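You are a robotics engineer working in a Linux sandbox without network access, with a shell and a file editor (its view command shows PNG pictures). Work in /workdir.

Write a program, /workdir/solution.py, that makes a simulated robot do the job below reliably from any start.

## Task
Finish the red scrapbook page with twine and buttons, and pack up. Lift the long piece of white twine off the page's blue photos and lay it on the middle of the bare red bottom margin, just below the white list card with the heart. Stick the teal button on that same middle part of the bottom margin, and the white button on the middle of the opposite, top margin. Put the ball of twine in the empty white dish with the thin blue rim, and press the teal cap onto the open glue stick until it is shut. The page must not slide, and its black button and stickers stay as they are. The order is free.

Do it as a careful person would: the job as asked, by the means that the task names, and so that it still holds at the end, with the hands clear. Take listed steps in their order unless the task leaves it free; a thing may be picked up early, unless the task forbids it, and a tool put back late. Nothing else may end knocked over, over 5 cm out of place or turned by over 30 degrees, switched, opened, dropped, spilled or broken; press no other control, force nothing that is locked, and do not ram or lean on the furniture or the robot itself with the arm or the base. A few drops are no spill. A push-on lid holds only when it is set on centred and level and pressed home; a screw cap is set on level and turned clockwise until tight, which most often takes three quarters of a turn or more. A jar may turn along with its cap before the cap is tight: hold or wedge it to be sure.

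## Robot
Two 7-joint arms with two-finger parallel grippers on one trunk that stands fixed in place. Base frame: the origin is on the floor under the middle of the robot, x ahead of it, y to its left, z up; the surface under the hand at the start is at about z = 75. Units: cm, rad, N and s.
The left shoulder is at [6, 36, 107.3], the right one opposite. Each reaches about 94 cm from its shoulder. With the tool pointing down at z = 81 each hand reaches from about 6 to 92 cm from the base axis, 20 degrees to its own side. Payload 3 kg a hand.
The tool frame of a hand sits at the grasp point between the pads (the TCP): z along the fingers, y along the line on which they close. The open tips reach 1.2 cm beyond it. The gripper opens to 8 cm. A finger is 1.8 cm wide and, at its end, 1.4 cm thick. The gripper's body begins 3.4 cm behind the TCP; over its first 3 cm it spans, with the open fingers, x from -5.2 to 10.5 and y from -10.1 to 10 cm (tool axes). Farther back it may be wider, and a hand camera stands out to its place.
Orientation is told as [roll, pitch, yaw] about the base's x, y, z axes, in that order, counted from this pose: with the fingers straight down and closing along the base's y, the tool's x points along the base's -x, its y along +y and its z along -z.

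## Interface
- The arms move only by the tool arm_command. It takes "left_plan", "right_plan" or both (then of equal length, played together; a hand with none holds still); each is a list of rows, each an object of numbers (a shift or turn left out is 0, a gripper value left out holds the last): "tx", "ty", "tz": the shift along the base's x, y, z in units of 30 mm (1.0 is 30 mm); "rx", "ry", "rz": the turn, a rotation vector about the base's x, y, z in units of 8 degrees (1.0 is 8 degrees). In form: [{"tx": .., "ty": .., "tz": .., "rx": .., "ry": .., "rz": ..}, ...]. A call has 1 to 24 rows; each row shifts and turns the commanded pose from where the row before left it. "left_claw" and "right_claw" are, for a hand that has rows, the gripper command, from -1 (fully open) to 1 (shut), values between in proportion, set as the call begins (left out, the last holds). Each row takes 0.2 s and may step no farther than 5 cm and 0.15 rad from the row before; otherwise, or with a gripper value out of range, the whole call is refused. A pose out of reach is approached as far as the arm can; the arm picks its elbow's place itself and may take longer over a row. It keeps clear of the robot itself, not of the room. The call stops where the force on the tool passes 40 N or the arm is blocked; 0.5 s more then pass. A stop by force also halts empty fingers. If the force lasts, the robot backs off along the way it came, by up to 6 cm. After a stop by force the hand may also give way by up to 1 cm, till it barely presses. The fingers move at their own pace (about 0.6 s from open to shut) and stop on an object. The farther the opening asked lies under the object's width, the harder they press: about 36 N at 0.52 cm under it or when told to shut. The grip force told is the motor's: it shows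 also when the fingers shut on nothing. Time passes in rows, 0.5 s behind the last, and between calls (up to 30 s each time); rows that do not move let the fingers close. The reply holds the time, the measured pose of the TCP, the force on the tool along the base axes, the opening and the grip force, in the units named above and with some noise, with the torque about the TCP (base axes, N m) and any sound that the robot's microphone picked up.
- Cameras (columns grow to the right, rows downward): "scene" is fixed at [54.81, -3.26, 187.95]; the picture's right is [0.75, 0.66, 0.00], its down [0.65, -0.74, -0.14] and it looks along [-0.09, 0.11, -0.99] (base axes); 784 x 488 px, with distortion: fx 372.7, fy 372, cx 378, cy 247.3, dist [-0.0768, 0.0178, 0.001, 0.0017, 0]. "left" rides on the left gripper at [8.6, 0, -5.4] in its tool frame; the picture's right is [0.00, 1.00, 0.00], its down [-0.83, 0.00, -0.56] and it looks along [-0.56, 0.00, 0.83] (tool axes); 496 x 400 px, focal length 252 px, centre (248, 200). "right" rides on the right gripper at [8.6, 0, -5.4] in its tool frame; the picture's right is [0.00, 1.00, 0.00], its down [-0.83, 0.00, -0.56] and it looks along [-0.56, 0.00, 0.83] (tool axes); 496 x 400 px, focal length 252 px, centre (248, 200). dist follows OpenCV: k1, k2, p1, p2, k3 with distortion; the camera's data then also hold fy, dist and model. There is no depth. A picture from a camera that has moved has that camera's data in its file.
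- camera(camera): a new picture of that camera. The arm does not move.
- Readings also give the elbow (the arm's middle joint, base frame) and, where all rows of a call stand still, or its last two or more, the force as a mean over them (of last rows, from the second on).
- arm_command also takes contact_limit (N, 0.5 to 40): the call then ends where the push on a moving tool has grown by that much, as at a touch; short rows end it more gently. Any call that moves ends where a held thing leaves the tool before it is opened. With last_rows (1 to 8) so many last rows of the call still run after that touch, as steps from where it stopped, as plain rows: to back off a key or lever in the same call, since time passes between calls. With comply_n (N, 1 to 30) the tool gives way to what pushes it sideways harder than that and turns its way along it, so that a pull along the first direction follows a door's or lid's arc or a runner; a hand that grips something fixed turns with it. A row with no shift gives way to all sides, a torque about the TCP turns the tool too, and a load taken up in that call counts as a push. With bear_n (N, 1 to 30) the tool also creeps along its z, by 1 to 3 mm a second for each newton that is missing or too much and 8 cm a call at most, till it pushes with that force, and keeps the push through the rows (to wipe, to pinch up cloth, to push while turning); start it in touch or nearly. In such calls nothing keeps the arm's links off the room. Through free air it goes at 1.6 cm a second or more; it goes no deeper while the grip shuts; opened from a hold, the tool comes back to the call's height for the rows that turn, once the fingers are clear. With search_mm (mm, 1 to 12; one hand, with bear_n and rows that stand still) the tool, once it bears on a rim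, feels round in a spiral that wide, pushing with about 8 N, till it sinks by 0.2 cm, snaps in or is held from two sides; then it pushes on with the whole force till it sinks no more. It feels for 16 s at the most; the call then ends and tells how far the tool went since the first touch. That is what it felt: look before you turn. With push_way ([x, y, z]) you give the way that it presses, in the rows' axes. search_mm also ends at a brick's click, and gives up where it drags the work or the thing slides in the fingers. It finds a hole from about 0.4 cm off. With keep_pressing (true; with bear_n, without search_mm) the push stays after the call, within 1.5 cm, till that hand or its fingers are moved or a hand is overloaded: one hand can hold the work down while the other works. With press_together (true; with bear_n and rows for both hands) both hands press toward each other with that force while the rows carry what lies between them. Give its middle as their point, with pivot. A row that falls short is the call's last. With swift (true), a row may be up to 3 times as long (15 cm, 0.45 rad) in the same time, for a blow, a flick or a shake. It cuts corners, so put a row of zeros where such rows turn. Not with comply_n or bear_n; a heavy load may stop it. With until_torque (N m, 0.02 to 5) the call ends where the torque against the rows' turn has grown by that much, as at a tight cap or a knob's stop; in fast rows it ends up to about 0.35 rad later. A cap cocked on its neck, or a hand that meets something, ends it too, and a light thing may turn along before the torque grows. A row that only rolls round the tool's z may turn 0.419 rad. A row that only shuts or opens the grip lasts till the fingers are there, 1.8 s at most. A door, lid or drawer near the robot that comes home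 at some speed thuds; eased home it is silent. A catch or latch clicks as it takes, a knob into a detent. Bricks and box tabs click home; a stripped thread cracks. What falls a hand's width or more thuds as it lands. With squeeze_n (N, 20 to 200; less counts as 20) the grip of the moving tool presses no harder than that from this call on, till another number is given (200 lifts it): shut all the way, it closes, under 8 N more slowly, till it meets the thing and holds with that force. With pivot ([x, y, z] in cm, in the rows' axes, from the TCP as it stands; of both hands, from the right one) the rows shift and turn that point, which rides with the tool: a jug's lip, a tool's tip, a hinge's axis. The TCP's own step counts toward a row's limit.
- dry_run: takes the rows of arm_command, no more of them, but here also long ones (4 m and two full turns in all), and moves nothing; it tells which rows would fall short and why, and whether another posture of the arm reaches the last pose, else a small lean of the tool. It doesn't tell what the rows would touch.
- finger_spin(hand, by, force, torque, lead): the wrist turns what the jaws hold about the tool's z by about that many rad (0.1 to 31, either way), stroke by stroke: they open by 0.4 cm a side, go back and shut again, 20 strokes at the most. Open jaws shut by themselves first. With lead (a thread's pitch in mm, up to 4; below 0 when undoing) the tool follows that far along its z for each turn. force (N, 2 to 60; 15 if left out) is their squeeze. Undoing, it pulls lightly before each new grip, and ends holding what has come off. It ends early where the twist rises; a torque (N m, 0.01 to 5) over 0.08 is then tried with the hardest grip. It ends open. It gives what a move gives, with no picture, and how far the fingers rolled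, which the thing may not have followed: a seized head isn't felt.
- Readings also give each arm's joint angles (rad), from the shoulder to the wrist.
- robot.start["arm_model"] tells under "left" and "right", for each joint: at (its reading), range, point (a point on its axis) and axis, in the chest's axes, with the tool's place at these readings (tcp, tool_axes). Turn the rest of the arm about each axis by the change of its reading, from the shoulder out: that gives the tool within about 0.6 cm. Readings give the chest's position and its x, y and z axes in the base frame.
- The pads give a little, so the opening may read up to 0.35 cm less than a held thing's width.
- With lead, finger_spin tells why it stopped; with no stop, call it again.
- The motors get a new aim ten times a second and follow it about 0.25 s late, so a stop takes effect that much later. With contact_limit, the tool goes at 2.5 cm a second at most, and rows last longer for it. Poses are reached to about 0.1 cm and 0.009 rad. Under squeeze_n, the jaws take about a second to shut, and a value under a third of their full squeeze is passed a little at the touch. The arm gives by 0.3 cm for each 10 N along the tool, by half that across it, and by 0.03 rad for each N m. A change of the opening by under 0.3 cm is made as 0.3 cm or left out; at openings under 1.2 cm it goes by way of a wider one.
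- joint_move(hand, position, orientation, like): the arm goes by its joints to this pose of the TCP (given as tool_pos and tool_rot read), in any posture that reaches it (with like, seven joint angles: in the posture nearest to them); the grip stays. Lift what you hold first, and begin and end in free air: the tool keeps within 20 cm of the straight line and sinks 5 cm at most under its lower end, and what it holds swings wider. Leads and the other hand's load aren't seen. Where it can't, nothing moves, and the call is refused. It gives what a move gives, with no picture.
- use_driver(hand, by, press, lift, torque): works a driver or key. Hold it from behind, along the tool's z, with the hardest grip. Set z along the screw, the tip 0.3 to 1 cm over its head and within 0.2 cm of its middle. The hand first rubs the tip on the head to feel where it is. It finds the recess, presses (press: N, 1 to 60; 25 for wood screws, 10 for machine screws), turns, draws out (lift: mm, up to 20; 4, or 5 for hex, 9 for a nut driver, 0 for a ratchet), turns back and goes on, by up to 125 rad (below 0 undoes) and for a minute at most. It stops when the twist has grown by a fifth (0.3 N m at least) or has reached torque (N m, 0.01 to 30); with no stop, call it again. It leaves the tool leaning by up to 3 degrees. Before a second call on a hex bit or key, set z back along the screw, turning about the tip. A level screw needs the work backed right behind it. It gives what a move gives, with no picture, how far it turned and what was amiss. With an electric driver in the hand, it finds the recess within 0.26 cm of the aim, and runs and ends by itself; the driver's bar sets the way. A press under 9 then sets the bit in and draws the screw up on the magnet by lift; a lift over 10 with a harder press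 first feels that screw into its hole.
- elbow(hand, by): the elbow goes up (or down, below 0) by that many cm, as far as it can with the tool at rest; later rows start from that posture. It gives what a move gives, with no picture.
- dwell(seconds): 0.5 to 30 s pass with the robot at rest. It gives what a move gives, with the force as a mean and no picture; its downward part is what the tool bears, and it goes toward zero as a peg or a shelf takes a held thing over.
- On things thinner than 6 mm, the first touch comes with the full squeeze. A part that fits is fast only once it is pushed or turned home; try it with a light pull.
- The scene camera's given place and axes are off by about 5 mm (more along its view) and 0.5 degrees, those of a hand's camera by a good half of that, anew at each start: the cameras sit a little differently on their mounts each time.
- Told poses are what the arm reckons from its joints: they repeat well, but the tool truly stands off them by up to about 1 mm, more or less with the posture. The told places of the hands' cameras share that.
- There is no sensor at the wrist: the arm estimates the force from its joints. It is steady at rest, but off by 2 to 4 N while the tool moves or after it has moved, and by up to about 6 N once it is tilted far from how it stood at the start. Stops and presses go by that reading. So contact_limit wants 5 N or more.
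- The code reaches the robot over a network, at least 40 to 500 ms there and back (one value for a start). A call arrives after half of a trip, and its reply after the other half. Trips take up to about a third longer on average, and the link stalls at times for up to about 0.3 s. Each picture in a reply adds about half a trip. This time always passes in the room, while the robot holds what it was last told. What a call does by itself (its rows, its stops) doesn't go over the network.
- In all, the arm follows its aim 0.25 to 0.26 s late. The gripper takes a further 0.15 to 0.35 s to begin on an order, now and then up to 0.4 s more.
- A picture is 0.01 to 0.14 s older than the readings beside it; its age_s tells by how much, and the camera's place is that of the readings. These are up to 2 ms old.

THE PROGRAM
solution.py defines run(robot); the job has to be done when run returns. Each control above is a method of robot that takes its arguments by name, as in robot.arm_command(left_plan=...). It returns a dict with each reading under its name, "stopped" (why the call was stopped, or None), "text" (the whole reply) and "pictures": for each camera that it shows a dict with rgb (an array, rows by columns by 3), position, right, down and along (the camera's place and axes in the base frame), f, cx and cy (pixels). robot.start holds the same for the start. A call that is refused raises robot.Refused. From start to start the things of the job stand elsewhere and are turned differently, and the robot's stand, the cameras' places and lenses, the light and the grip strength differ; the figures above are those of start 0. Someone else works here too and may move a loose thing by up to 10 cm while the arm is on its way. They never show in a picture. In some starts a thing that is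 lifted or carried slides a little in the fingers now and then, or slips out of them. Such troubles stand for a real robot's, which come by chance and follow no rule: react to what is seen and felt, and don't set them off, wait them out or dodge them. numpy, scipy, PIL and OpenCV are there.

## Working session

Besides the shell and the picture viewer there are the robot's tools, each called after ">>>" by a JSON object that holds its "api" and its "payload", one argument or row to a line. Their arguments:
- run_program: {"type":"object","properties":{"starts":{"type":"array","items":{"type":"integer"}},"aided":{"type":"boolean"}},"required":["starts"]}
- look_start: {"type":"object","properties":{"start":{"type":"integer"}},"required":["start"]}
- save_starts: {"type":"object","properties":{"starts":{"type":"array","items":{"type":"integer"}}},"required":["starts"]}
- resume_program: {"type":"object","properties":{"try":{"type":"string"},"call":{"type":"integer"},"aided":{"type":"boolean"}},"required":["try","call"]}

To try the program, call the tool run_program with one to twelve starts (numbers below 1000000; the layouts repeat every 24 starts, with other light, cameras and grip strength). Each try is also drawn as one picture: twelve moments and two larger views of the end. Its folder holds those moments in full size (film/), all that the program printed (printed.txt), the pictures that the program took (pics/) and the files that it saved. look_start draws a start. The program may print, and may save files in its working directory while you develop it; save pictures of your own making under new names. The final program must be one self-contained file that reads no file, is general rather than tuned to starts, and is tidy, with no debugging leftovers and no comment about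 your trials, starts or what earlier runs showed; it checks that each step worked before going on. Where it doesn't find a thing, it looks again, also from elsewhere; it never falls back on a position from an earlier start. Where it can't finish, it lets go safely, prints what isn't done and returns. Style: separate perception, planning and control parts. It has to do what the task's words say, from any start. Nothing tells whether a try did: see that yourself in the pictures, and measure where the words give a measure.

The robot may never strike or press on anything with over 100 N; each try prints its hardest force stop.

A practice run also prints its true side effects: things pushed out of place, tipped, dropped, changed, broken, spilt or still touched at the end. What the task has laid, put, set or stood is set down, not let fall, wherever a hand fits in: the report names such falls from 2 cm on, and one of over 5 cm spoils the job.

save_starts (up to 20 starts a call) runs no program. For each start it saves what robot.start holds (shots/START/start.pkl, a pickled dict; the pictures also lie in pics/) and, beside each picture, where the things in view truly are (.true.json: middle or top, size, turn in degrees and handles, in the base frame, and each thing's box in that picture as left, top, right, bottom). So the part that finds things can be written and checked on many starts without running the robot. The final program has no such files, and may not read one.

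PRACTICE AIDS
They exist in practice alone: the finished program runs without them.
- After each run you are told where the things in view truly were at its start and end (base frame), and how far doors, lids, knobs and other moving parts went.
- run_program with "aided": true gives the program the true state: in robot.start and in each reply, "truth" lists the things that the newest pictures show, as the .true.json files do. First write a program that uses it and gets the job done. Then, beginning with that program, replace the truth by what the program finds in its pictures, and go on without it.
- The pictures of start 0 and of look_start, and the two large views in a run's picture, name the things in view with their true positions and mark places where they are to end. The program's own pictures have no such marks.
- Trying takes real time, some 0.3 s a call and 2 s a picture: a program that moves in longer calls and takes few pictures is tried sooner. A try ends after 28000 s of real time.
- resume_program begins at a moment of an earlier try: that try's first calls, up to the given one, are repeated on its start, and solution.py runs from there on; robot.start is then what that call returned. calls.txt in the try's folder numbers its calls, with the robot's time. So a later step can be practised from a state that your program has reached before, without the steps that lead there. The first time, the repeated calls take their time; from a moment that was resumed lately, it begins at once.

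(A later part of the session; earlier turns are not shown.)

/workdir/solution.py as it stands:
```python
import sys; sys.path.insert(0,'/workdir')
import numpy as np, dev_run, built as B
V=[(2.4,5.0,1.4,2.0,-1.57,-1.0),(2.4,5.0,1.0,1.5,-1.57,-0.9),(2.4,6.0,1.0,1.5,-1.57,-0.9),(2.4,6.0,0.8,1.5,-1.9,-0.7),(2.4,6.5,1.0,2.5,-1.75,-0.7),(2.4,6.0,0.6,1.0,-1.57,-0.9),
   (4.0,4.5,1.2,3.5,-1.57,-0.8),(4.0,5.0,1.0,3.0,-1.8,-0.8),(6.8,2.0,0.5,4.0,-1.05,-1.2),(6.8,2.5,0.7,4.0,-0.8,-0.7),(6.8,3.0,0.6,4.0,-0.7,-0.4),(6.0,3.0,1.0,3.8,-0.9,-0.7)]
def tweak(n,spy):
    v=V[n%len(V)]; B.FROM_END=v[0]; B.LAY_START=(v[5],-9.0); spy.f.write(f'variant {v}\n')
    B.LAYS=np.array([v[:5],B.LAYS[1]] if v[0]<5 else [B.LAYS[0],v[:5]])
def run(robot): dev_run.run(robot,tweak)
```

>>> {"api": "run_program", "payload": {
  "starts": [96,97,98,99,100,101,102,103,104,105,106,107],
  "aided": true
}}

```text
start 96: the program ran to its end; ended at 496 s after 216 calls; force stops 0; side effects: none; picture: runs/023_start96/film.png
truly, at the start (base frame, cm): long piece of twine middle [67.8, -3.1, 75.5]; page bottom margin top [56.8, 5.4, 75.0], turned -95.0 degrees; self-adhesive button middle [47.9, -3.6, 75.3], turned -9.0 degrees; page top margin top [82.5, -0.4, 75.0], turned -95.0 degrees; self-adhesive button middle [40.6, 12.3, 75.3], turned 81.0 degrees; ball of twine middle [43.7, 24.4, 78.3], turned 23.0 degrees; bead dish middle [40.9, 46.6, 76.2], turned -70.0 degrees; glue stick middle [37.7, -15.9, 79.1], turned -59.0 degrees; glue stick cap middle [42.0, -24.0, 76.7], turned -90.0 degrees; film strip paper middle [59.3, 33.9, 75.0], its own corners [[56.6, 34.8, 75.0], [57.7, 31.6, 75.0], [62.0, 33.1, 75.0], [61.0, 36.3, 75.0]], 100% lying open; paper camera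 middle [59.3, 36.2, 75.2], its own corners [[57.5, 38.4, 75.2], [56.4, 35.8, 75.2], [61.1, 33.9, 75.2], [62.2, 36.5, 75.3]], 100% lying open; paper pennant middle [59.6, 36.7, 75.2], its own corners [[58.3, 36.7, 75.2], [58.3, 36.5, 75.2], [61.4, 35.5, 75.3], [60.4, 38.1, 75.2]], 100% lying open; black paper offcut middle [56.6, 38.6, 75.0], its own corners [[52.5, 39.2, 75.0], [55.8, 35.1, 75.0], [60.4, 37.5, 75.0], [57.6, 42.7, 75.0]], 100% lying open; paper film frame middle [63.2, 35.6, 75.3], its own corners [[61.7, 36.1, 75.2], [62.1, 34.4, 75.2], [64.6, 35.1, 75.3], [64.2, 36.9, 75.3]], 100% lying open; paper label middle [56.9, 40.8, 75.2], its own corners [[56.9, 42.2, 75.2], [56.4, 39.5, 75.2], [56.9, 39.3, 75.2], [57.4, 42.1, 75.2]], 100% lying open; paper word strip middle [56.0, 41.4, 75.1], its own corners [[55.8, 42.8, 75.1], [55.7, 40.0, 75.1], [56.2, 39.9, 75.1], [56.3, 42.8, 75.1]], 100% lying open
truly, at the end (base frame, cm): long piece of twine middle [56.2, 7.3, 75.1]; page bottom margin top [56.8, 5.5, 75.0], turned -95.0 degrees; self-adhesive button middle [82.4, -0.6, 75.3], turned 155.0 degrees; page top margin top [82.6, -0.3, 75.0], turned -95.0 degrees; self-adhesive button middle [57.3, 5.3, 75.3], turned 13.0 degrees; ball of twine middle [41.5, 53.2, 79.1], turned 66.0 degrees; bead dish middle [41.5, 53.1, 76.2], turned -69.0 degrees; glue stick middle [37.6, -16.0, 79.1], turned -59.0 degrees; paper word strip middle [56.0, 41.4, 75.1], its own corners [[55.8, 42.8, 75.1], [55.7, 40.0, 75.1], [56.2, 39.9, 75.1], [56.3, 42.8, 75.1]], 100% lying open; paper label middle [56.9, 40.8, 75.2], its own corners [[56.9, 42.2, 75.2], [56.4, 39.5, 75.2], [56.9, 39.3, 75.2], [57.4, 42.1, 75.2]], 100% lying open; card strip middle [58.0, -56.5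, 75.0], turned -93.0 degrees; black paper offcut middle [56.6, 38.6, 75.0], its own corners [[52.5, 39.2, 75.0], [55.8, 35.1, 75.0], [60.4, 37.5, 75.0], [57.6, 42.7, 75.0]], 100% lying open; starry paper card middle [58.8, 42.6, 75.1], its own corners [[56.7, 46.1, 75.1], [56.3, 38.6, 75.1], [61.0, 39.1, 75.2], [61.2, 46.6, 75.2]], 100% lying open; small paper flag middle [57.4, 39.3, 75.2], its own corners [[57.0, 39.0, 75.2], [57.0, 38.9, 75.2], [57.8, 38.6, 75.2], [57.7, 40.7, 75.2]], 100% lying open; white tape roll middle [59.5, 41.8, 75.7], turned -90.0 degrees; paper ticket middle [59.5, 41.9, 75.2], its own corners [[57.6, 42.7, 75.2], [59.6, 39.7, 75.2], [61.4, 41.0, 75.3], [59.4, 44.0, 75.2]], 100% lying open
truly, parts that move: punch lever turns from -14 (shut) to 0 (open) degrees: -14 at the start, -14 to -14 on the way, -14 at the end; punch ram slides from -1 (shut) to 14 (open) mm: 12.2 at the start, 12.2 to 12.2 on the way, 12.2 at the end
To stick on the teal button: the right hand did not get to [57.1  5.2 78.3]: stopped in row 4 (right hand): the held thing left the tool; the commanded pose is now the measured one.
To stick on the white button: the right hand did not get to [82.7 -0.5 78.6]: stopped in row 23 (right hand): the held thing left the tool; the commanded pose is now the measured one.
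In getting clear: the white button slipped out of the fingers.
To stick on the white button: the left hand did not get to [82.7 -0.5 81.6]: it fell short.
To stick on the white button: the left hand did not get to [82.7 -0.5 81.6]: it fell short.
To stick on the white button: the left hand did not get to [82.7 -0.5 81.6]: it fell short.
To stick on the white button: the left hand did not get to [82.7 -0.5 81.6]: it fell short.
To stick on the white button: the left hand did not get to [82.7 -0.5 81.6]: it fell short.
To stick on the white button: the left hand did not get to [82.7 -0.5 81.6]: it fell short.
To stick on the white button: the left hand did not get to [82.7 -0.5 81.6]: it fell short.
Not done: stick on the white button.

start 97: the program ran to its end; ended at 503 s after 208 calls; force stops 0; side effects: none; picture: runs/023_start97/film.png
truly, at the start (base frame, cm): long piece of twine middle [72.8, -18.0, 75.5]; page bottom margin top [61.8, -9.5, 75.0], turned -95.0 degrees; self-adhesive button middle [51.8, -29.2, 75.3], turned -123.0 degrees; page top margin top [87.5, -15.4, 75.0], turned -95.0 degrees; self-adhesive button middle [40.5, -1.6, 75.3], turned 165.0 degrees; ball of twine middle [47.7, 20.2, 78.3], turned 154.0 degrees; bead dish middle [44.1, 42.9, 76.2], turned 176.0 degrees; glue stick middle [38.2, -34.8, 79.1], turned -122.0 degrees; glue stick cap middle [47.0, -39.0, 76.7], turned -90.0 degrees; self-adhesive button middle [72.0, -43.5, 75.3], turned -90.0 degrees; film strip paper middle [64.3, 19.0, 75.0], its own corners [[61.6, 19.8, 75.0], [62.7, 16.6, 75.0], [67.0, 18.1, 75.0], [66.0, 21.4, 75.0]], 100% lying open
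truly, at the end (base frame, cm): long piece of twine middle [61.6, -9.0, 75.1]; page bottom margin top [61.8, -9.6, 75.0], turned -95.0 degrees; self-adhesive button middle [87.3, -15.6, 75.3], turned 62.0 degrees; page top margin top [87.5, -15.4, 75.0], turned -95.0 degrees; self-adhesive button middle [62.2, -12.5, 75.3], turned -158.0 degrees; ball of twine middle [44.4, 43.0, 79.1], turned -176.0 degrees; bead dish middle [44.1, 42.9, 76.2], turned 176.0 degrees; glue stick middle [38.1, -35.8, 79.1], turned -115.0 degrees; glue stick cap middle [38.1, -35.8, 83.0], turned -95.0 degrees; blank photo paper middle [63.0, 56.5, 75.0], turned -84.0 degrees; sponge middle [59.5, 72.5, 76.4]
To shut the glue stick: the cap did not go over the neck of the stick.
All done.

start 98: the program ran to its end; ended at 359 s after 173 calls; force stops 0; side effects: none; picture: runs/023_start98/film.png
truly, at the start (base frame, cm): long piece of twine middle [67.8, -3.1, 75.5]; page bottom margin top [56.8, 5.4, 75.0], turned -95.0 degrees; self-adhesive button middle [44.4, -1.7, 75.3], turned 169.0 degrees; page top margin top [82.5, -0.4, 75.0], turned -95.0 degrees; self-adhesive button middle [30.7, 19.9, 75.3], turned -40.0 degrees; ball of twine middle [27.7, 33.1, 78.3], turned 144.0 degrees; bead dish middle [42.3, 24.2, 76.2], turned -158.0 degrees; glue stick middle [30.8, -16.6, 79.1], turned -4.0 degrees; paper camera middle [59.3, 36.2, 75.2], its own corners [[57.5, 38.4, 75.2], [56.4, 35.8, 75.2], [61.1, 33.9, 75.2], [62.2, 36.5, 75.3]], 100% lying open; film strip paper middle [59.3, 33.9, 75.0], its own corners [[56.6, 34.8, 75.0], [57.7, 31.6, 75.0], [62.0, 33.1, 75.0], [61.0, 36.3, 75.0]], 100% lying open; paper pennant middle [59.6,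 36.7, 75.2], its own corners [[58.3, 36.7, 75.2], [58.3, 36.5, 75.2], [61.4, 35.5, 75.3], [60.4, 38.1, 75.2]], 100% lying open; paper clock face middle [59.5, 36.6, 75.1], its own corners [[58.1, 37.9, 75.1], [58.1, 35.1, 75.1], [61.0, 35.2, 75.2], [61.0, 38.1, 75.2]], 100% lying open; paper film frame middle [63.2, 35.6, 75.3], its own corners [[61.7, 36.1, 75.2], [62.1, 34.4, 75.2], [64.6, 35.1, 75.3], [64.2, 36.9, 75.3]], 100% lying open; round paper tag middle [62.7, 37.9, 75.3], its own corners [[60.8, 39.8, 75.2], [60.7, 35.8, 75.3], [64.7, 36.0, 75.4], [64.7, 40.1, 75.3]], 100% lying open; small paper flag middle [57.4, 39.3, 75.2], its own corners [[57.0, 39.0, 75.2], [57.0, 38.9, 75.2], [57.8, 38.6, 75.2], [57.7, 40.7, 75.2]], 100% lying open; black paper offcut middle [56.6, 38.6, 75.0], its own corners [[52.5, 39.2, 75.0], [55.8, 35.1, 75.0], [60.4, 37.5, 75.0], [57.6, 42.7, 75.0]], 100% lying open
truly, at the end (base frame, cm): long piece of twine middle [56.5, 6.4, 75.1]; page bottom margin top [56.8, 5.5, 75.0], turned -95.0 degrees; self-adhesive button middle [82.7, -0.4, 75.3], turned -27.0 degrees; page top margin top [82.6, -0.3, 75.0], turned -95.0 degrees; self-adhesive button middle [57.0, 3.3, 75.3], turned -126.0 degrees; ball of twine middle [42.3, 24.3, 79.1], turned 134.0 degrees; bead dish middle [42.3, 24.2, 76.2], turned -158.0 degrees; glue stick middle [30.8, -16.5, 79.1], turned -4.0 degrees; paper word strip middle [56.0, 41.4, 75.1], its own corners [[55.8, 42.8, 75.1], [55.7, 40.0, 75.1], [56.2, 39.9, 75.1], [56.3, 42.8, 75.1]], 100% lying open; paper label middle [56.9, 40.8, 75.2], its own corners [[56.9, 42.2, 75.2], [56.4, 39.5, 75.2], [56.9, 39.3, 75.2], [57.4, 42.1, 75.2]], 100% lying open; card strip middle [58.0, -56.5, 75.0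], turned -93.0 degrees; black paper offcut middle [56.6, 38.6, 75.0], its own corners [[52.5, 39.2, 75.0], [55.8, 35.1, 75.0], [60.4, 37.5, 75.0], [57.6, 42.7, 75.0]], 100% lying open; small paper flag middle [57.4, 39.3, 75.2], its own corners [[57.0, 39.0, 75.2], [57.0, 38.9, 75.2], [57.8, 38.6, 75.2], [57.7, 40.7, 75.2]], 100% lying open; starry paper card middle [58.8, 42.6, 75.1], its own corners [[56.7, 46.1, 75.1], [56.3, 38.6, 75.1], [61.0, 39.1, 75.2], [61.2, 46.6, 75.2]], 100% lying open; white tape roll middle [59.5, 41.8, 75.7], turned -90.0 degrees; paper ticket middle [59.5, 41.9, 75.2], its own corners [[57.6, 42.7, 75.2], [59.6, 39.7, 75.2], [61.4, 41.0, 75.3], [59.4, 44.0, 75.2]], 100% lying open
All done.

start 99: the program ran to its end; ended at 554 s after 231 calls; force stops 0; side effects: none; picture: runs/023_start99/film.png
truly, at the start (base frame, cm): long piece of twine middle [67.8, -3.1, 75.5]; page bottom margin top [56.8, 5.4, 75.0], turned -95.0 degrees; self-adhesive button middle [45.2, 5.5, 75.3], turned 134.0 degrees; page top margin top [82.5, -0.4, 75.0], turned -95.0 degrees; self-adhesive button middle [40.0, 8.0, 75.3], turned -90.0 degrees; ball of twine middle [41.1, 29.1, 78.3], turned -41.0 degrees; bead dish middle [26.7, 16.8, 76.2], turned 85.0 degrees; glue stick middle [45.2, -14.7, 79.1], turned -53.0 degrees; film strip paper middle [59.3, 33.9, 75.0], its own corners [[56.6, 34.8, 75.0], [57.7, 31.6, 75.0], [62.0, 33.1, 75.0], [61.0, 36.3, 75.0]], 100% lying open; paper camera middle [59.3, 36.2, 75.2], its own corners [[57.5, 38.4, 75.2], [56.4, 35.8, 75.2], [61.1, 33.9, 75.2], [62.2, 36.5, 75.3]], 100% lying open; black paper offcut middle [56.6, 38.6, 75.0], its own corners [[52.5, 39.2, 75.0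], [55.8, 35.1, 75.0], [60.4, 37.5, 75.0], [57.6, 42.7, 75.0]], 100% lying open; paper pennant middle [59.6, 36.7, 75.2], its own corners [[58.3, 36.7, 75.2], [58.3, 36.5, 75.2], [61.4, 35.5, 75.3], [60.4, 38.1, 75.2]], 100% lying open; paper label middle [56.9, 40.8, 75.2], its own corners [[56.9, 42.2, 75.2], [56.4, 39.5, 75.2], [56.9, 39.3, 75.2], [57.4, 42.1, 75.2]], 100% lying open; paper film frame middle [63.2, 35.6, 75.3], its own corners [[61.7, 36.1, 75.2], [62.1, 34.4, 75.2], [64.6, 35.1, 75.3], [64.2, 36.9, 75.3]], 100% lying open; glue stick cap middle [42.0, -24.0, 76.7], turned -90.0 degrees; seat ticket middle [59.2, 41.1, 75.2], its own corners [[58.0, 43.3, 75.2], [58.6, 38.6, 75.2], [60.2, 38.9, 75.2], [60.1, 43.6, 75.2]], 100% lying open
truly, at the end (base frame, cm): long piece of twine middle [57.8, 4.2, 75.2]; page bottom margin top [57.4, 5.5, 75.0], turned -95.0 degrees; self-adhesive button middle [83.0, -0.5, 75.3], turned -85.0 degrees; page top margin top [83.1, -0.2, 75.0], turned -95.0 degrees; self-adhesive button middle [56.3, 4.3, 75.3], turned -104.0 degrees; ball of twine middle [26.7, 16.7, 79.1], turned -73.0 degrees; bead dish middle [26.7, 16.8, 76.2], turned 85.0 degrees; glue stick middle [45.1, -14.7, 79.1], turned -53.0 degrees; card strip middle [58.0, -56.5, 75.0], turned -93.0 degrees; black paper offcut middle [56.6, 38.6, 75.0], its own corners [[52.5, 39.2, 75.0], [55.8, 35.1, 75.0], [60.4, 37.5, 75.0], [57.6, 42.7, 75.0]], 100% lying open; starry paper card middle [58.8, 42.6, 75.1], its own corners [[56.7, 46.1, 75.1], [56.3, 38.6, 75.1], [61.0, 39.1, 75.2], [61.2, 46.6, 75.2]], 100% lying open; white tape roll middle [59.5, 41.8, 75.7], turned -90.0 degrees; paper ticket middle [59.5, 41.9, 75.2], its own corners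 [[57.6, 42.7, 75.2], [59.6, 39.7, 75.2], [61.4, 41.0, 75.3], [59.4, 44.0, 75.2]], 100% lying open; seat ticket middle [59.2, 41.1, 75.2], its own corners [[58.0, 43.3, 75.2], [58.6, 38.6, 75.2], [60.2, 38.9, 75.2], [60.1, 43.6, 75.2]], 100% lying open; paper camera middle [59.3, 36.2, 75.2], its own corners [[57.5, 38.4, 75.2], [56.4, 35.8, 75.2], [61.1, 33.9, 75.2], [62.2, 36.5, 75.3]], 100% lying open; sheet of clear wrapping film middle [61.7, 40.5, 75.1], its own corners [[56.8, 48.3, 75.0], [54.9, 34.4, 75.0], [66.6, 32.5, 75.2], [68.4, 47.0, 75.3]], 100% lying open
All done.

start 100: the program ran to its end; ended at 462 s after 206 calls; force stops 0; side effects: none; picture: runs/023_start100/film.png
truly, at the start (base frame, cm): long piece of twine middle [67.8, -3.1, 75.5]; page bottom margin top [56.8, 5.4, 75.0], turned -95.0 degrees; self-adhesive button middle [47.5, -4.8, 75.3], turned -95.0 degrees; page top margin top [82.5, -0.4, 75.0], turned -95.0 degrees; self-adhesive button middle [36.3, 11.3, 75.3], turned 114.0 degrees; ball of twine middle [35.3, 23.5, 78.3], turned -88.0 degrees; bead dish middle [43.6, 51.4, 76.2], turned 109.0 degrees; glue stick middle [33.6, -18.9, 79.1], turned -55.0 degrees; self-adhesive button middle [67.0, -28.5, 75.3], turned -90.0 degrees; self-adhesive button middle [67.5, -33.5, 75.3], turned -65.0 degrees; ticket booth sticker middle [68.3, -8.1, 75.6], turned -90.0 degrees; card middle [76.0, -33.0, 75.0], turned -86.0 degrees; glue stick cap middle [42.0, -24.0, 76.7], turned -90.0 degrees; scrapbook page middle [69.6, 3.0, 75.2], turned -95.0 degrees; self-adhesive button middle [62.1, 7.5, 75.4], turned -70.0 degrees; film strip paper middle [59.3, 33.9, 75.0], its own corners [[56.6, 34.8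, 75.0], [57.7, 31.6, 75.0], [62.0, 33.1, 75.0], [61.0, 36.3, 75.0]], 100% lying open
truly, at the end (base frame, cm): long piece of twine middle [57.1, 6.8, 75.1]; page bottom margin top [56.8, 5.6, 75.0], turned -95.0 degrees; self-adhesive button middle [82.4, -0.4, 75.3], turned 74.0 degrees; page top margin top [82.5, -0.3, 75.0], turned -95.0 degrees; self-adhesive button middle [57.4, 4.9, 75.3], turned 49.0 degrees; ball of twine middle [43.7, 51.5, 79.1], turned -43.0 degrees; bead dish middle [43.6, 51.4, 76.2], turned 109.0 degrees; glue stick middle [33.5, -18.9, 79.1], turned -55.0 degrees; paper word strip middle [56.0, 41.4, 75.1], its own corners [[55.8, 42.8, 75.1], [55.7, 40.0, 75.1], [56.2, 39.9, 75.1], [56.3, 42.8, 75.1]], 100% lying open; paper label middle [56.9, 40.8, 75.2], its own corners [[56.9, 42.2, 75.2], [56.4, 39.5, 75.2], [56.9, 39.3, 75.2], [57.4, 42.1, 75.2]], 100% lying open; card strip middle [58.0, -56.5, 75.0], turned -93.0 degrees; black paper offcut middle [56.6, 38.6, 75.0], its own corners [[52.5, 39.2, 75.0], [55.8, 35.1, 75.0], [60.4, 37.5, 75.0], [57.6, 42.7, 75.0]], 100% lying open; starry paper card middle [58.8, 42.6, 75.1], its own corners [[56.7, 46.1, 75.1], [56.3, 38.6, 75.1], [61.0, 39.1, 75.2], [61.2, 46.6, 75.2]], 100% lying open; small paper flag middle [57.4, 39.3, 75.2], its own corners [[57.0, 39.0, 75.2], [57.0, 38.9, 75.2], [57.8, 38.6, 75.2], [57.7, 40.7, 75.2]], 100% lying open; white tape roll middle [59.5, 41.8, 75.7], turned -90.0 degrees; glue stick cap middle [33.5, -18.9, 83.0], turned -77.0 degrees
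truly, parts that move: press crank turns from 0 (shut) to 360 (open) degrees: 0 at the start, 0 to 0 on the way, 0 at the end
All done.

start 101: the program ran to its end; ended at 410 s after 170 calls; force stops 0; side effects: none; picture: runs/023_start101/film.png
truly, at the start (base frame, cm): long piece of twine middle [67.8, -3.1, 75.5]; page bottom margin top [56.8, 5.4, 75.0], turned -95.0 degrees; self-adhesive button middle [47.5, -20.2, 75.3], turned 172.0 degrees; page top margin top [82.5, -0.4, 75.0], turned -95.0 degrees; self-adhesive button middle [33.9, 16.7, 75.3], turned -69.0 degrees; ball of twine middle [26.8, 5.1, 78.3], turned -146.0 degrees; bead dish middle [38.7, 46.1, 76.2], turned -39.0 degrees; glue stick middle [33.7, -16.8, 79.1], turned 33.0 degrees; film strip paper middle [59.3, 33.9, 75.0], its own corners [[56.6, 34.8, 75.0], [57.7, 31.6, 75.0], [62.0, 33.1, 75.0], [61.0, 36.3, 75.0]], 100% lying open; paper camera middle [59.3, 36.2, 75.2], its own corners [[57.5, 38.4, 75.2], [56.4, 35.8, 75.2], [61.1, 33.9, 75.2], [62.2, 36.5, 75.3]], 100% lying open; paper clock face middle [59.5, 36.6, 75.1], its own corners [[58.1, 37.9, 75.1], [58.1, 35.1, 75.1], [61.0, 35.2, 75.2], [61.0, 38.1, 75.2]], 100% lying open; paper pennant middle [59.6, 36.7, 75.2], its own corners [[58.3, 36.7, 75.2], [58.3, 36.5, 75.2], [61.4, 35.5, 75.3], [60.4, 38.1, 75.2]], 100% lying open; paper film frame middle [63.2, 35.6, 75.3], its own corners [[61.7, 36.1, 75.2], [62.1, 34.4, 75.2], [64.6, 35.1, 75.3], [64.2, 36.9, 75.3]], 100% lying open; brown tape roll middle [68.7, 28.6, 75.3], turned -90.0 degrees; black paper offcut middle [56.6, 38.6, 75.0], its own corners [[52.5, 39.2, 75.0], [55.8, 35.1, 75.0], [60.4, 37.5, 75.0], [57.6, 42.7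, 75.0]], 100% lying open; small paper flag middle [57.4, 39.3, 75.2], its own corners [[57.0, 39.0, 75.2], [57.0, 38.9, 75.2], [57.8, 38.6, 75.2], [57.7, 40.7, 75.2]], 100% lying open
truly, at the end (base frame, cm): long piece of twine middle [57.1, 6.4, 75.2]; page bottom margin top [56.9, 5.4, 75.0], turned -95.0 degrees; self-adhesive button middle [82.7, -0.5, 75.3], turned -5.0 degrees; page top margin top [82.6, -0.4, 75.0], turned -95.0 degrees; self-adhesive button middle [58.3, 3.9, 75.3], turned -138.0 degrees; ball of twine middle [38.8, 46.2, 79.1], turned -73.0 degrees; bead dish middle [38.7, 46.1, 76.2], turned -39.0 degrees; glue stick middle [33.6, -16.9, 79.1], turned 33.0 degrees; paper word strip middle [56.0, 41.4, 75.1], its own corners [[55.8, 42.8, 75.1], [55.7, 40.0, 75.1], [56.2, 39.9, 75.1], [56.3, 42.8, 75.1]], 100% lying open; paper label middle [56.9, 40.8, 75.2], its own corners [[56.9, 42.2, 75.2], [56.4, 39.5, 75.2], [56.9, 39.3, 75.2], [57.4, 42.1, 75.2]], 100% lying open; card strip middle [58.0, -56.5, 75.0], turned -93.0 degrees; black paper offcut middle [56.6, 38.6, 75.0], its own corners [[52.5, 39.2, 75.0], [55.8, 35.1, 75.0], [60.4, 37.5, 75.0], [57.6, 42.7, 75.0]], 100% lying open; starry paper card middle [58.8, 42.6, 75.1], its own corners [[56.7, 46.1, 75.1], [56.3, 38.6, 75.1], [61.0, 39.1, 75.2], [61.2, 46.6, 75.2]], 100% lying open; small paper flag middle [57.4, 39.3, 75.2], its own corners [[57.0, 39.0, 75.2], [57.0, 38.9, 75.2], [57.8, 38.6, 75.2], [57.7, 40.7, 75.2]], 100% lying open; white tape roll middle [59.5, 41.8, 75.7], turned -90.0 degrees; paper ticket middle [59.5, 41.9, 75.2], its own corners [[57.6, 42.7, 75.2], [59.6, 39.7, 75.2], [61.4, 41.0, 75.3], [59.4, 44.0, 75.2]], 100% lying open
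truly, parts that move: press crank turns from 0 (shut) to 360 (open) degrees: 0 at the start, 0 to 0 on the way, 0 at the end; punch lever turns from -14 (shut) to 0 (open) degrees: -14 at the start, -14 to -14 on the way, -14 at the end
All done.

start 102: the program ran to its end; ended at 392 s after 166 calls; force stops 0; side effects: none; picture: runs/023_start102/film.png
truly, at the start (base frame, cm): long piece of twine middle [67.8, -3.0, 75.5]; page bottom margin top [56.8, 5.5, 75.0], turned -95.0 degrees; self-adhesive button middle [46.4, 3.8, 75.3], turned -143.0 degrees; page top margin top [82.5, -0.4, 75.0], turned -95.0 degrees; self-adhesive button middle [41.3, 10.5, 75.3], turned -101.0 degrees; ball of twine middle [46.2, 38.4, 78.3], turned 71.0 degrees; bead dish middle [33.5, 53.7, 76.2], turned -157.0 degrees; glue stick middle [35.6, -16.3, 79.1], turned 0.0 degrees; black paper offcut middle [56.6, 38.6, 75.0], its own corners [[52.5, 39.3, 75.0], [55.8, 35.1, 75.0], [60.4, 37.5, 75.0], [57.6, 42.7, 75.0]], 100% lying open; small paper flag middle [57.4, 39.3, 75.2], its own corners [[57.0, 39.1, 75.2], [57.0, 38.9, 75.2], [57.8, 38.6, 75.2], [57.7, 40.7, 75.2]], 100% lying open; paper camera middle [59.3, 36.2, 75.2], its own corners [[57.5, 38.4, 75.2], [56.4, 35.8, 75.2], [61.1, 34.0, 75.2], [62.2, 36.5, 75.3]], 100% lying open; paper label middle [56.9, 40.8, 75.2], its own corners [[56.9, 42.2, 75.2], [56.4, 39.5, 75.2], [56.9, 39.3, 75.2], [57.4, 42.1, 75.2]], 100% lying open; paper word strip middle [56.0, 41.4, 75.1], its own corners [[55.8, 42.8, 75.1], [55.7, 40.0, 75.1], [56.2, 39.9, 75.1], [56.3, 42.8, 75.1]], 100% lying open; film strip paper middle [59.3, 34.0, 75.0], its own corners [[56.6, 34.8, 75.0], [57.7,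 31.6, 75.0], [62.0, 33.1, 75.0], [61.0, 36.4, 75.0]], 100% lying open; paper clock face middle [59.5, 36.6, 75.1], its own corners [[58.1, 38.0, 75.1], [58.1, 35.1, 75.1], [61.0, 35.2, 75.2], [61.0, 38.1, 75.2]], 100% lying open; paper pennant middle [59.6, 36.7, 75.2], its own corners [[58.3, 36.7, 75.2], [58.3, 36.5, 75.2], [61.3, 35.5, 75.3], [60.4, 38.1, 75.2]], 100% lying open
truly, at the end (base frame, cm): long piece of twine middle [56.9, 6.7, 75.2]; page bottom margin top [56.8, 5.7, 75.0], turned -95.0 degrees; self-adhesive button middle [82.4, -0.4, 75.3], turned 18.0 degrees; page top margin top [82.6, -0.2, 75.0], turned -95.0 degrees; self-adhesive button middle [57.2, 5.0, 75.3], turned -175.0 degrees; ball of twine middle [33.6, 53.8, 79.1], turned 100.0 degrees; bead dish middle [33.5, 53.7, 76.2], turned -157.0 degrees; glue stick middle [35.6, -16.3, 79.1], turned 0.0 degrees; paper word strip middle [56.0, 41.4, 75.1], its own corners [[55.8, 42.8, 75.1], [55.7, 40.0, 75.1], [56.2, 39.9, 75.1], [56.3, 42.8, 75.1]], 100% lying open; paper label middle [56.9, 40.8, 75.2], its own corners [[56.9, 42.2, 75.2], [56.4, 39.5, 75.2], [56.9, 39.3, 75.2], [57.4, 42.1, 75.2]], 100% lying open; card strip middle [58.0, -56.5, 75.0], turned -93.0 degrees; black paper offcut middle [56.6, 38.6, 75.0], its own corners [[52.5, 39.3, 75.0], [55.8, 35.1, 75.0], [60.4, 37.5, 75.0], [57.6, 42.7, 75.0]], 100% lying open; starry paper card middle [58.8, 42.6, 75.1], its own corners [[56.7, 46.1, 75.1], [56.2, 38.6, 75.1], [61.0, 39.1, 75.2], [61.2, 46.6, 75.2]], 100% lying open; white tape roll middle [59.4, 41.8, 75.7], turned -90.0 degrees; paper ticket middle [59.5, 41.9, 75.2], its own corners [[57.6, 42.7, 75.2], [59.5, 39.7, 75.2], [61.4, 41.0, 75.3], [59.4, 44.0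, 75.2]], 100% lying open; seat ticket middle [59.2, 41.1, 75.2], its own corners [[58.0, 43.3, 75.2], [58.5, 38.6, 75.2], [60.2, 38.9, 75.2], [60.1, 43.6, 75.2]], 100% lying open
All done.

start 103: the program ran to its end; ended at 562 s after 214 calls; force stops 0; side effects: none; picture: runs/023_start103/film.png
truly, at the start (base frame, cm): long piece of twine middle [67.8, -3.1, 75.5]; page bottom margin top [56.8, 5.4, 75.0], turned -95.0 degrees; self-adhesive button middle [43.4, -2.7, 75.3], turned -130.0 degrees; page top margin top [82.5, -0.4, 75.0], turned -95.0 degrees; self-adhesive button middle [26.4, -0.5, 75.3], turned -175.0 degrees; ball of twine middle [31.1, 9.4, 78.3], turned -116.0 degrees; bead dish middle [33.5, 41.1, 76.2], turned 156.0 degrees; glue stick middle [45.4, -14.9, 79.1], turned -49.0 degrees; glue stick cap middle [42.0, -24.0, 76.7], turned -90.0 degrees; self-adhesive button middle [67.0, -28.5, 75.3], turned -90.0 degrees; self-adhesive button middle [67.5, -33.5, 75.3], turned -65.0 degrees; ticket booth sticker middle [68.3, -8.1, 75.6], turned -90.0 degrees; self-adhesive button middle [62.1, 7.5, 75.4], turned -70.0 degrees; short piece of twine middle [64.1, 8.7, 75.3]; scrapbook page middle [69.6, 3.0, 75.2], turned -95.0 degrees; heart sticker middle [65.3, 5.0, 75.2], turned -90.0 degrees
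truly, at the end (base frame, cm): long piece of twine middle [56.6, 3.9, 75.2]; page bottom margin top [57.1, 5.5, 75.0], turned -95.0 degrees; self-adhesive button middle [82.7, -0.6, 75.3], turned 33.0 degrees; page top margin top [82.8, -0.2, 75.0], turned -95.0 degrees; self-adhesive button middle [57.8, 6.5, 75.3], turned -129.0 degrees; ball of twine middle [33.7, 41.2, 79.1], turned -59.0 degrees; bead dish middle [33.5, 41.1, 76.2], turned 156.0 degrees; glue stick middle [45.3, -15.0, 79.1], turned -49.0 degrees; paper label middle [56.9, 40.8, 75.2], its own corners [[56.9, 42.2, 75.2], [56.4, 39.5, 75.2], [56.9, 39.3, 75.2], [57.4, 42.1, 75.2]], 100% lying open; card strip middle [58.0, -56.5, 75.0], turned -93.0 degrees; black paper offcut middle [56.6, 38.6, 75.0], its own corners [[52.5, 39.2, 75.0], [55.8, 35.1, 75.0], [60.4, 37.5, 75.0], [57.6, 42.7, 75.0]], 100% lying open; starry paper card middle [58.8, 42.6, 75.1], its own corners [[56.7, 46.1, 75.1], [56.3, 38.6, 75.1], [61.0, 39.1, 75.2], [61.2, 46.6, 75.2]], 100% lying open; white tape roll middle [59.5, 41.8, 75.7], turned -90.0 degrees; paper ticket middle [59.5, 41.9, 75.2], its own corners [[57.6, 42.7, 75.2], [59.6, 39.7, 75.2], [61.4, 41.0, 75.3], [59.4, 44.0, 75.2]], 100% lying open; seat ticket middle [59.2, 41.1, 75.2], its own corners [[58.0, 43.3, 75.2], [58.6, 38.6, 75.2], [60.2, 38.9, 75.2], [60.1, 43.6, 75.2]], 100% lying open; paper camera middle [59.3, 36.2, 75.2], its own corners [[57.5, 38.4, 75.2], [56.4, 35.8, 75.2], [61.1, 33.9, 75.2], [62.2, 36.5, 75.3]], 100% lying open
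truly, parts that move: press crank turns from 0 (shut) to 360 (open) degrees: 0 at the start, 0 to 0 on the way, 0 at the end
All done.

start 104: the program ran to its end; ended at 393 s after 184 calls; force stops 0; side effects: none; picture: runs/023_start104/film.png
truly, at the start (base frame, cm): long piece of twine middle [72.8, -3.0, 75.5]; page bottom margin top [61.8, 5.5, 75.0], turned -95.0 degrees; self-adhesive button middle [50.1, -3.8, 75.3], turned -57.0 degrees; page top margin top [87.5, -0.4, 75.0], turned -95.0 degrees; self-adhesive button middle [44.5, 3.6, 75.3], turned 65.0 degrees; ball of twine middle [35.5, 17.2, 78.3], turned -138.0 degrees; bead dish middle [40.0, 48.7, 76.2], turned 134.0 degrees; glue stick middle [42.0, -18.3, 79.1], turned -30.0 degrees; self-adhesive button middle [72.0, -28.5, 75.3], turned -90.0 degrees; glue stick cap middle [47.0, -24.0, 76.7], turned -90.0 degrees; self-adhesive button middle [72.5, -33.5, 75.3], turned -65.0 degrees; card middle [81.0, -33.0, 75.0], turned -86.0 degrees; ticket booth sticker middle [73.3, -8.1, 75.6], turned -90.0 degrees; card middle [80.5, -45.0, 75.0], turned -95.0 degrees; film strip paper middle [64.3, 34.0, 75.0], its own corners [[61.6, 34.8, 75.0], [62.7, 31.6, 75.0], [67.0, 33.1, 75.0], [66.0, 36.4, 75.0]], 100% lying open; black paper offcut middle [61.6, 38.6, 75.0], its own corners [[57.5, 39.3, 75.0], [60.8, 35.1, 75.0], [65.4, 37.5, 75.0], [62.6, 42.7, 75.0]], 100% lying open
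truly, at the end (base frame, cm): long piece of twine middle [61.7, 5.8, 75.1]; page bottom margin top [61.9, 5.3, 75.0], turned -95.0 degrees; self-adhesive button middle [86.5, -2.7, 75.3], turned 109.0 degrees; page top margin top [87.6, -0.5, 75.0], turned -95.0 degrees; self-adhesive button middle [62.6, 2.8, 75.3], turned 105.0 degrees; ball of twine middle [40.0, 48.7, 79.1], turned -85.0 degrees; bead dish middle [40.0, 48.7, 76.2], turned 134.0 degrees; glue stick middle [41.9, -18.3, 79.1], turned -30.0 degrees; glue stick cap middle [41.9, -18.3, 83.0], turned -65.0 degrees; paper word strip middle [61.0, 41.4, 75.1], its own corners [[60.8, 42.8, 75.1], [60.7, 40.0, 75.1], [61.2, 39.9, 75.1], [61.3, 42.8, 75.1]], 100% lying open; paper label middle [61.9, 40.8, 75.2], its own corners [[61.9, 42.2, 75.2], [61.4, 39.5, 75.2], [61.9, 39.3, 75.2], [62.4, 42.1, 75.2]], 100% lying open; card strip middle [63.0, -56.5, 75.0], turned -93.0 degrees; black paper offcut middle [61.6, 38.6, 75.0], its own corners [[57.5, 39.3, 75.0], [60.8, 35.1, 75.0], [65.4, 37.5, 75.0], [62.6, 42.7, 75.0]], 100% lying open; starry paper card middle [63.8, 42.6, 75.1], its own corners [[61.7, 46.1, 75.1], [61.2, 38.6, 75.1], [66.0, 39.1, 75.2], [66.2, 46.6, 75.2]], 100% lying open; white tape roll middle [64.4, 41.8, 75.7], turned -90.0 degrees; seat ticket middle [64.2, 41.1, 75.2], its own corners [[63.0, 43.3, 75.2], [63.5, 38.6, 75.2], [65.2, 38.9, 75.2], [65.1, 43.6, 75.2]], 100% lying open
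truly, parts that move: punch lever turns from -14 (shut) to 0 (open) degrees: -14 at the start, -14 to -14 on the way, -14 at the end; punch ram slides from -1 (shut) to 14 (open) mm: 12.2 at the start, 12.2 to 12.2 on the way, 12.2 at the end
All done.

start 105: the program ran to its end; ended at 554 s after 238 calls; force stops 0; side effects: none; picture: runs/023_start105/film.png
truly, at the start (base frame, cm): long piece of twine middle [67.8, -3.1, 75.5]; page bottom margin top [56.8, 5.4, 75.0], turned -95.0 degrees; self-adhesive button middle [41.9, -7.4, 75.3], turned 131.0 degrees; page top margin top [82.5, -0.4, 75.0], turned -95.0 degrees; self-adhesive button middle [27.0, 9.1, 75.3], turned 67.0 degrees; ball of twine middle [40.9, 37.0, 78.3], turned -108.0 degrees; bead dish middle [28.5, 29.3, 76.2], turned 81.0 degrees; glue stick middle [28.6, -22.3, 79.1], turned -41.0 degrees; film strip paper middle [59.3, 33.9, 75.0], its own corners [[56.6, 34.8, 75.0], [57.7, 31.6, 75.0], [62.0, 33.1, 75.0], [61.0, 36.3, 75.0]], 100% lying open; paper film frame middle [63.2, 35.6, 75.3], its own corners [[61.7, 36.1, 75.2], [62.1, 34.4, 75.2], [64.6, 35.1, 75.3], [64.2, 36.9, 75.3]], 100% lying open; paper camera middle [59.3, 36.2, 75.2], its own corners [[57.5, 38.4, 75.2], [56.4, 35.8, 75.2], [61.1, 33.9, 75.2], [62.2, 36.5, 75.3]], 100% lying open; brown tape roll middle [68.7, 28.6, 75.3], turned -90.0 degrees; paper pennant middle [59.6, 36.7, 75.2], its own corners [[58.3, 36.7, 75.2], [58.3, 36.5, 75.2], [61.4, 35.5, 75.3], [60.4, 38.1, 75.2]], 100% lying open; paper clock face middle [59.5, 36.6, 75.1], its own corners [[58.1, 37.9, 75.1], [58.1, 35.1, 75.1], [61.0, 35.2, 75.2], [61.0, 38.1, 75.2]], 100% lying open; round paper tag middle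 [62.7, 37.9, 75.3], its own corners [[60.8, 39.8, 75.2], [60.7, 35.8, 75.3], [64.7, 36.0, 75.4], [64.7, 40.1, 75.3]], 100% lying open; small paper flag middle [57.4, 39.3, 75.2], its own corners [[57.0, 39.0, 75.2], [57.0, 38.9, 75.2], [57.8, 38.6, 75.2], [57.7, 40.7, 75.2]], 100% lying open
truly, at the end (base frame, cm): long piece of twine middle [57.7, 6.7, 75.1]; page bottom margin top [57.0, 5.6, 75.0], turned -95.0 degrees; self-adhesive button middle [82.6, -0.5, 75.3], turned -63.0 degrees; page top margin top [82.7, -0.2, 75.0], turned -95.0 degrees; self-adhesive button middle [57.0, 5.5, 75.3], turned -4.0 degrees; ball of twine middle [28.6, 29.3, 79.1], turned -126.0 degrees; bead dish middle [28.5, 29.3, 76.2], turned 81.0 degrees; glue stick middle [28.6, -22.2, 79.1], turned -41.0 degrees; glue stick cap middle [28.6, -22.2, 83.0], turned -77.0 degrees; paper label middle [56.9, 40.8, 75.2], its own corners [[56.9, 42.2, 75.2], [56.4, 39.5, 75.2], [56.9, 39.3, 75.2], [57.4, 42.1, 75.2]], 100% lying open; card strip middle [58.0, -56.5, 75.0], turned -93.0 degrees; black paper offcut middle [56.6, 38.6, 75.0], its own corners [[52.5, 39.2, 75.0], [55.8, 35.1, 75.0], [60.4, 37.5, 75.0], [57.6, 42.7, 75.0]], 100% lying open; starry paper card middle [58.8, 42.6, 75.1], its own corners [[56.7, 46.1, 75.1], [56.3, 38.6, 75.1], [61.0, 39.1, 75.2], [61.2, 46.6, 75.2]], 100% lying open; white tape roll middle [59.5, 41.8, 75.7], turned -90.0 degrees; paper ticket middle [59.5, 41.9, 75.2], its own corners [[57.6, 42.7, 75.2], [59.6, 39.7, 75.2], [61.4, 41.0, 75.3], [59.4, 44.0, 75.2]], 100% lying open; seat ticket middle [59.2, 41.1, 75.2], its own corners [[58.0, 43.3, 75.2], [58.6, 38.6, 75.2], [60.2, 38.9, 75.2], [60.1, 43.6, 75.2]], 100% lying open
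truly, parts that move: punch lever turns from -14 (shut) to 0 (open) degrees: -14 at the start, -14 to -14 on the way, -14 at the end
All done.

start 106: the program ran to its end; ended at 461 s after 224 calls; force stops 0; side effects: none; picture: runs/023_start106/film.png
truly, at the start (base frame, cm): long piece of twine middle [67.8, -3.1, 75.5]; page bottom margin top [56.8, 5.4, 75.0], turned -95.0 degrees; self-adhesive button middle [42.4, 5.8, 75.3], turned 21.0 degrees; page top margin top [82.5, -0.4, 75.0], turned -95.0 degrees; self-adhesive button middle [33.0, 7.6, 75.3], turned 45.0 degrees; ball of twine middle [27.2, 26.1, 78.3], turned 179.0 degrees; bead dish middle [43.5, 44.2, 76.2], turned -163.0 degrees; glue stick middle [38.4, -19.8, 79.1], turned 75.0 degrees; film strip paper middle [59.3, 33.9, 75.0], its own corners [[56.6, 34.8, 75.0], [57.7, 31.6, 75.0], [62.0, 33.1, 75.0], [61.0, 36.3, 75.0]], 100% lying open; paper camera middle [59.3, 36.2, 75.2], its own corners [[57.5, 38.4, 75.2], [56.4, 35.8, 75.2], [61.1, 33.9, 75.2], [62.2, 36.5, 75.3]], 100% lying open; black paper offcut middle [56.6, 38.6, 75.0], its own corners [[52.5, 39.2, 75.0], [55.8, 35.1, 75.0], [60.4, 37.5, 75.0], [57.6, 42.7, 75.0]], 100% lying open; paper pennant middle [59.6, 36.7, 75.2], its own corners [[58.3, 36.7, 75.2], [58.3, 36.5, 75.2], [61.4, 35.5, 75.3], [60.4, 38.1, 75.2]], 100% lying open; paper label middle [56.9, 40.8, 75.2], its own corners [[56.9, 42.2, 75.2], [56.4, 39.5, 75.2], [56.9, 39.3, 75.2], [57.4, 42.1, 75.2]], 100% lying open; paper word strip middle [56.0, 41.4, 75.1], its own corners [[55.8, 42.8, 75.1], [55.7, 40.0, 75.1], [56.2, 39.9, 75.1], [56.3, 42.8, 75.1]], 100% lying open; paper film frame middle [63.2, 35.6, 75.3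], its own corners [[61.7, 36.1, 75.2], [62.1, 34.4, 75.2], [64.6, 35.1, 75.3], [64.2, 36.9, 75.3]], 100% lying open; white tape roll middle [59.5, 41.8, 75.7], turned -90.0 degrees
truly, at the end (base frame, cm): long piece of twine middle [56.1, 7.5, 75.1]; page bottom margin top [56.8, 5.7, 75.0], turned -95.0 degrees; self-adhesive button middle [82.4, -0.4, 75.3], turned 177.0 degrees; page top margin top [82.5, -0.2, 75.0], turned -95.0 degrees; self-adhesive button middle [57.7, 4.3, 75.3], turned -20.0 degrees; ball of twine middle [43.7, 44.2, 79.1], turned -144.0 degrees; bead dish middle [43.5, 44.2, 76.2], turned -163.0 degrees; glue stick middle [38.5, -19.8, 79.1], turned 75.0 degrees; paper word strip middle [56.0, 41.4, 75.1], its own corners [[55.8, 42.8, 75.1], [55.7, 40.0, 75.1], [56.2, 39.9, 75.1], [56.3, 42.8, 75.1]], 100% lying open; paper label middle [56.9, 40.8, 75.2], its own corners [[56.9, 42.2, 75.2], [56.4, 39.5, 75.2], [56.9, 39.3, 75.2], [57.4, 42.1, 75.2]], 100% lying open; glue stick cap middle [38.5, -19.8, 83.0], turned -37.0 degrees; card strip middle [58.0, -56.5, 75.0], turned -93.0 degrees; black paper offcut middle [56.6, 38.6, 75.0], its own corners [[52.5, 39.2, 75.0], [55.8, 35.1, 75.0], [60.4, 37.5, 75.0], [57.6, 42.7, 75.0]], 100% lying open; small paper flag middle [57.4, 39.3, 75.2], its own corners [[57.0, 39.0, 75.2], [57.0, 38.9, 75.2], [57.8, 38.6, 75.2], [57.7, 40.7, 75.2]], 100% lying open; starry paper card middle [58.8, 42.6, 75.1], its own corners [[56.7, 46.1, 75.1], [56.3, 38.6, 75.1], [61.0, 39.1, 75.2], [61.2, 46.6, 75.2]], 100% lying open; white tape roll middle [59.5, 41.8, 75.7], turned -90.0 degrees
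Not done: lay the twine.

start 107: the program ran to its end; ended at 431 s after 190 calls; force stops 0; side effects: none; picture: runs/023_start107/film.png
truly, at the start (base frame, cm): long piece of twine middle [67.8, -13.0, 75.5]; page bottom margin top [56.8, -4.5, 75.0], turned -95.0 degrees; self-adhesive button middle [38.7, -18.2, 75.3], turned 179.0 degrees; page top margin top [82.5, -10.4, 75.0], turned -95.0 degrees; self-adhesive button middle [33.8, 1.2, 75.3], turned 126.0 degrees; ball of twine middle [42.6, 6.4, 78.3], turned 63.0 degrees; bead dish middle [32.6, 34.8, 76.2], turned -15.0 degrees; glue stick middle [34.4, -28.7, 79.1], turned -63.0 degrees; glue stick cap middle [42.0, -34.0, 76.7], turned -90.0 degrees; brown tape roll middle [68.7, 18.6, 75.3], turned -90.0 degrees; short piece of twine middle [64.1, -1.3, 75.3]; paper film frame middle [63.2, 25.6, 75.3], its own corners [[61.7, 26.2, 75.2], [62.1, 24.4, 75.2], [64.6, 25.1, 75.3], [64.2, 26.9, 75.3]], 100% lying open; film strip paper middle [59.3, 24.0, 75.0], its own corners [[56.6, 24.8, 75.0], [57.7, 21.6, 75.0], [62.0, 23.1, 75.0], [61.0, 26.4, 75.0]], 100% lying open; self-adhesive button middle [62.1, -2.5, 75.4], turned -70.0 degrees; thin tape roll middle [76.7, 20.7, 75.3], turned -90.0 degrees; paper camera middle [59.3, 26.2, 75.2], its own corners [[57.5, 28.4, 75.2], [56.4, 25.8, 75.2], [61.1, 24.0, 75.2], [62.2, 26.5, 75.3]], 100% lying open
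truly, at the end (base frame, cm): long piece of twine middle [57.6, -4.6, 75.1]; page bottom margin top [56.8, -4.5, 75.0], turned -95.0 degrees; self-adhesive button middle [82.6, -10.5, 75.3], turned -11.0 degrees; page top margin top [82.6, -10.3, 75.0], turned -95.0 degrees; self-adhesive button middle [56.8, -2.9, 75.3], turned 76.0 degrees; ball of twine middle [32.7, 34.9, 79.1], turned 99.0 degrees; bead dish middle [32.6, 34.8, 76.2], turned -15.0 degrees; glue stick middle [34.2, -28.7, 79.1], turned -63.0 degrees; glue stick cap middle [34.2, -28.7, 83.0], turned -79.0 degrees; blank photo paper middle [58.0, 61.5, 75.0], turned -84.0 degrees; paper word strip middle [56.0, 31.4, 75.1], its own corners [[55.8, 32.8, 75.1], [55.7, 30.0, 75.1], [56.2, 29.9, 75.1], [56.3, 32.8, 75.1]], 100% lying open; card strip middle [58.0, -66.5, 75.0], turned -93.0 degrees; paper label middle [56.9, 30.8, 75.2], its own corners [[56.9, 32.2, 75.2], [56.4, 29.5, 75.2], [56.9, 29.3, 75.2], [57.4, 32.1, 75.2]], 100% lying open; starry paper card middle [58.8, 32.6, 75.1], its own corners [[56.7, 36.1, 75.1], [56.2, 28.6, 75.1], [61.0, 29.1, 75.2], [61.2, 36.6, 75.2]], 100% lying open; desk cleaner bottle trigger middle [65.9, 79.0, 93.0], turned to -0.0 degrees (shut 0.0, open 20.0); white tape roll middle [59.4, 31.8, 75.7], turned -90.0 degrees
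truly, parts that move: desk cleaner bottle trigger turns from 0 (shut) to 20 (open) degrees: -0 at the start, -0 to -0 on the way, -0 at the end
All done.
```

```bash
cd /workdir
for s in $(seq 96 107); do echo $s $(head -1 runs/023_start$s/log.txt) $(grep -c '   plan_lay' runs/023_start$s/log.txt) $(grep -c '   plan_nudge' runs/023_start$s/log.txt) $(grep -m1 '   plan_lay' runs/023_start$s/log.txt | sed 's/np.float64//g;s/array//g') $(grep -m1 twine_is_tidy runs/023_start$s/log.txt | cut -c18-); done; python dev_charts.py $(for s in $(seq 96 107); do echo 023_$s:0; done) >/dev/null
```

```text
96 variant (4.0, 5.0, 1.0, 3.0, -1.8, -0.8) 1 0 plan_lay (([-5.22, -4.03]), (3.87), ([1., 3.]), (1.24)) True share 0.85 mid [-0.75 1.35]
97 variant (6.8, 3.0, 0.6, 4.0, -0.7, -0.4) 1 0 plan_lay (([-5.25, -6.89]), (2.01), ([0.63, 3.9 ]), (-0.84)) True share 0.94 mid [-0.4 0.53]
98 variant (6.8, 2.5, 0.7, 4.0, -0.8, -0.7) 1 0 plan_lay (([-5.33, -6.62]), (-1.18), ([0.77, 3.7 ]), (2.14)) True share 0.94 mid [-0.48 0.61]
99 variant (2.4, 6.0, 1.0, 1.5, -1.57, -0.9) 2 3 plan_lay (([-4.45, -3.5 ]), (3.61), ([1. , 1.5]), (1.48)) False share 0.39 mid [-1.28 -0.67]
100 variant (6.8, 2.0, 0.5, 4.0, -1.05, -1.2) 1 3 plan_lay (([-5.24, -6.78]), (-1.18), ([0.56, 3.8 ]), (1.95)) False share 0.66 mid [-1.15 1.02]
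101 variant (4.0, 4.5, 1.2, 3.5, -1.57, -0.8) 1 0 plan_lay (([-5.04, -4. ]), (3.88), ([1.2, 3.5]), (1.48)) True share 0.94 mid [0.14 1.05]
102 variant (2.4, 6.5, 1.0, 2.5, -1.75, -0.7) 1 0 plan_lay (([-4.37, -3.47]), (3.58), ([1. , 2.5]), (1.3)) True share 0.86 mid [-0.13 1.02]
103 variant (2.4, 5.0, 1.4, 2.0, -1.57, -1.0) 2 2 plan_lay (([-4.36, -3.44]), (3.56), ([1.4, 2. ]), (1.47)) False share 0.32 mid [-2.54 -1.39]
104 variant (2.4, 6.0, 0.8, 1.5, -1.9, -0.7) 1 2 plan_lay (([-4.44, -3.52]), (3.56), ([0.8, 1.5]), (1.15)) False share 0.77 mid [-0.83 0.31]
105 variant (6.0, 3.0, 1.0, 3.8, -0.9, -0.7) 1 6 plan_lay (([-5.48, -6.31]), (1.91), ([1. , 3.8]), (-1.0)) False share 0.49 mid [-0.38 1.09]
106 variant (2.4, 6.0, 0.6, 1.0, -1.57, -0.9) 1 10 plan_lay (([-4.41, -3.49]), (3.6), ([0.6, 1. ]), (1.48)) False share 0.75 mid [-1.07 0.6 ]
107 variant (2.4, 5.0, 1.0, 1.5, -1.57, -0.9) 1 2 plan_lay (([-5.5, -6.3]), (-1.27), ([1. , 1.5]), (1.48)) False share 0.82 mid [-0.37 0.78]
```

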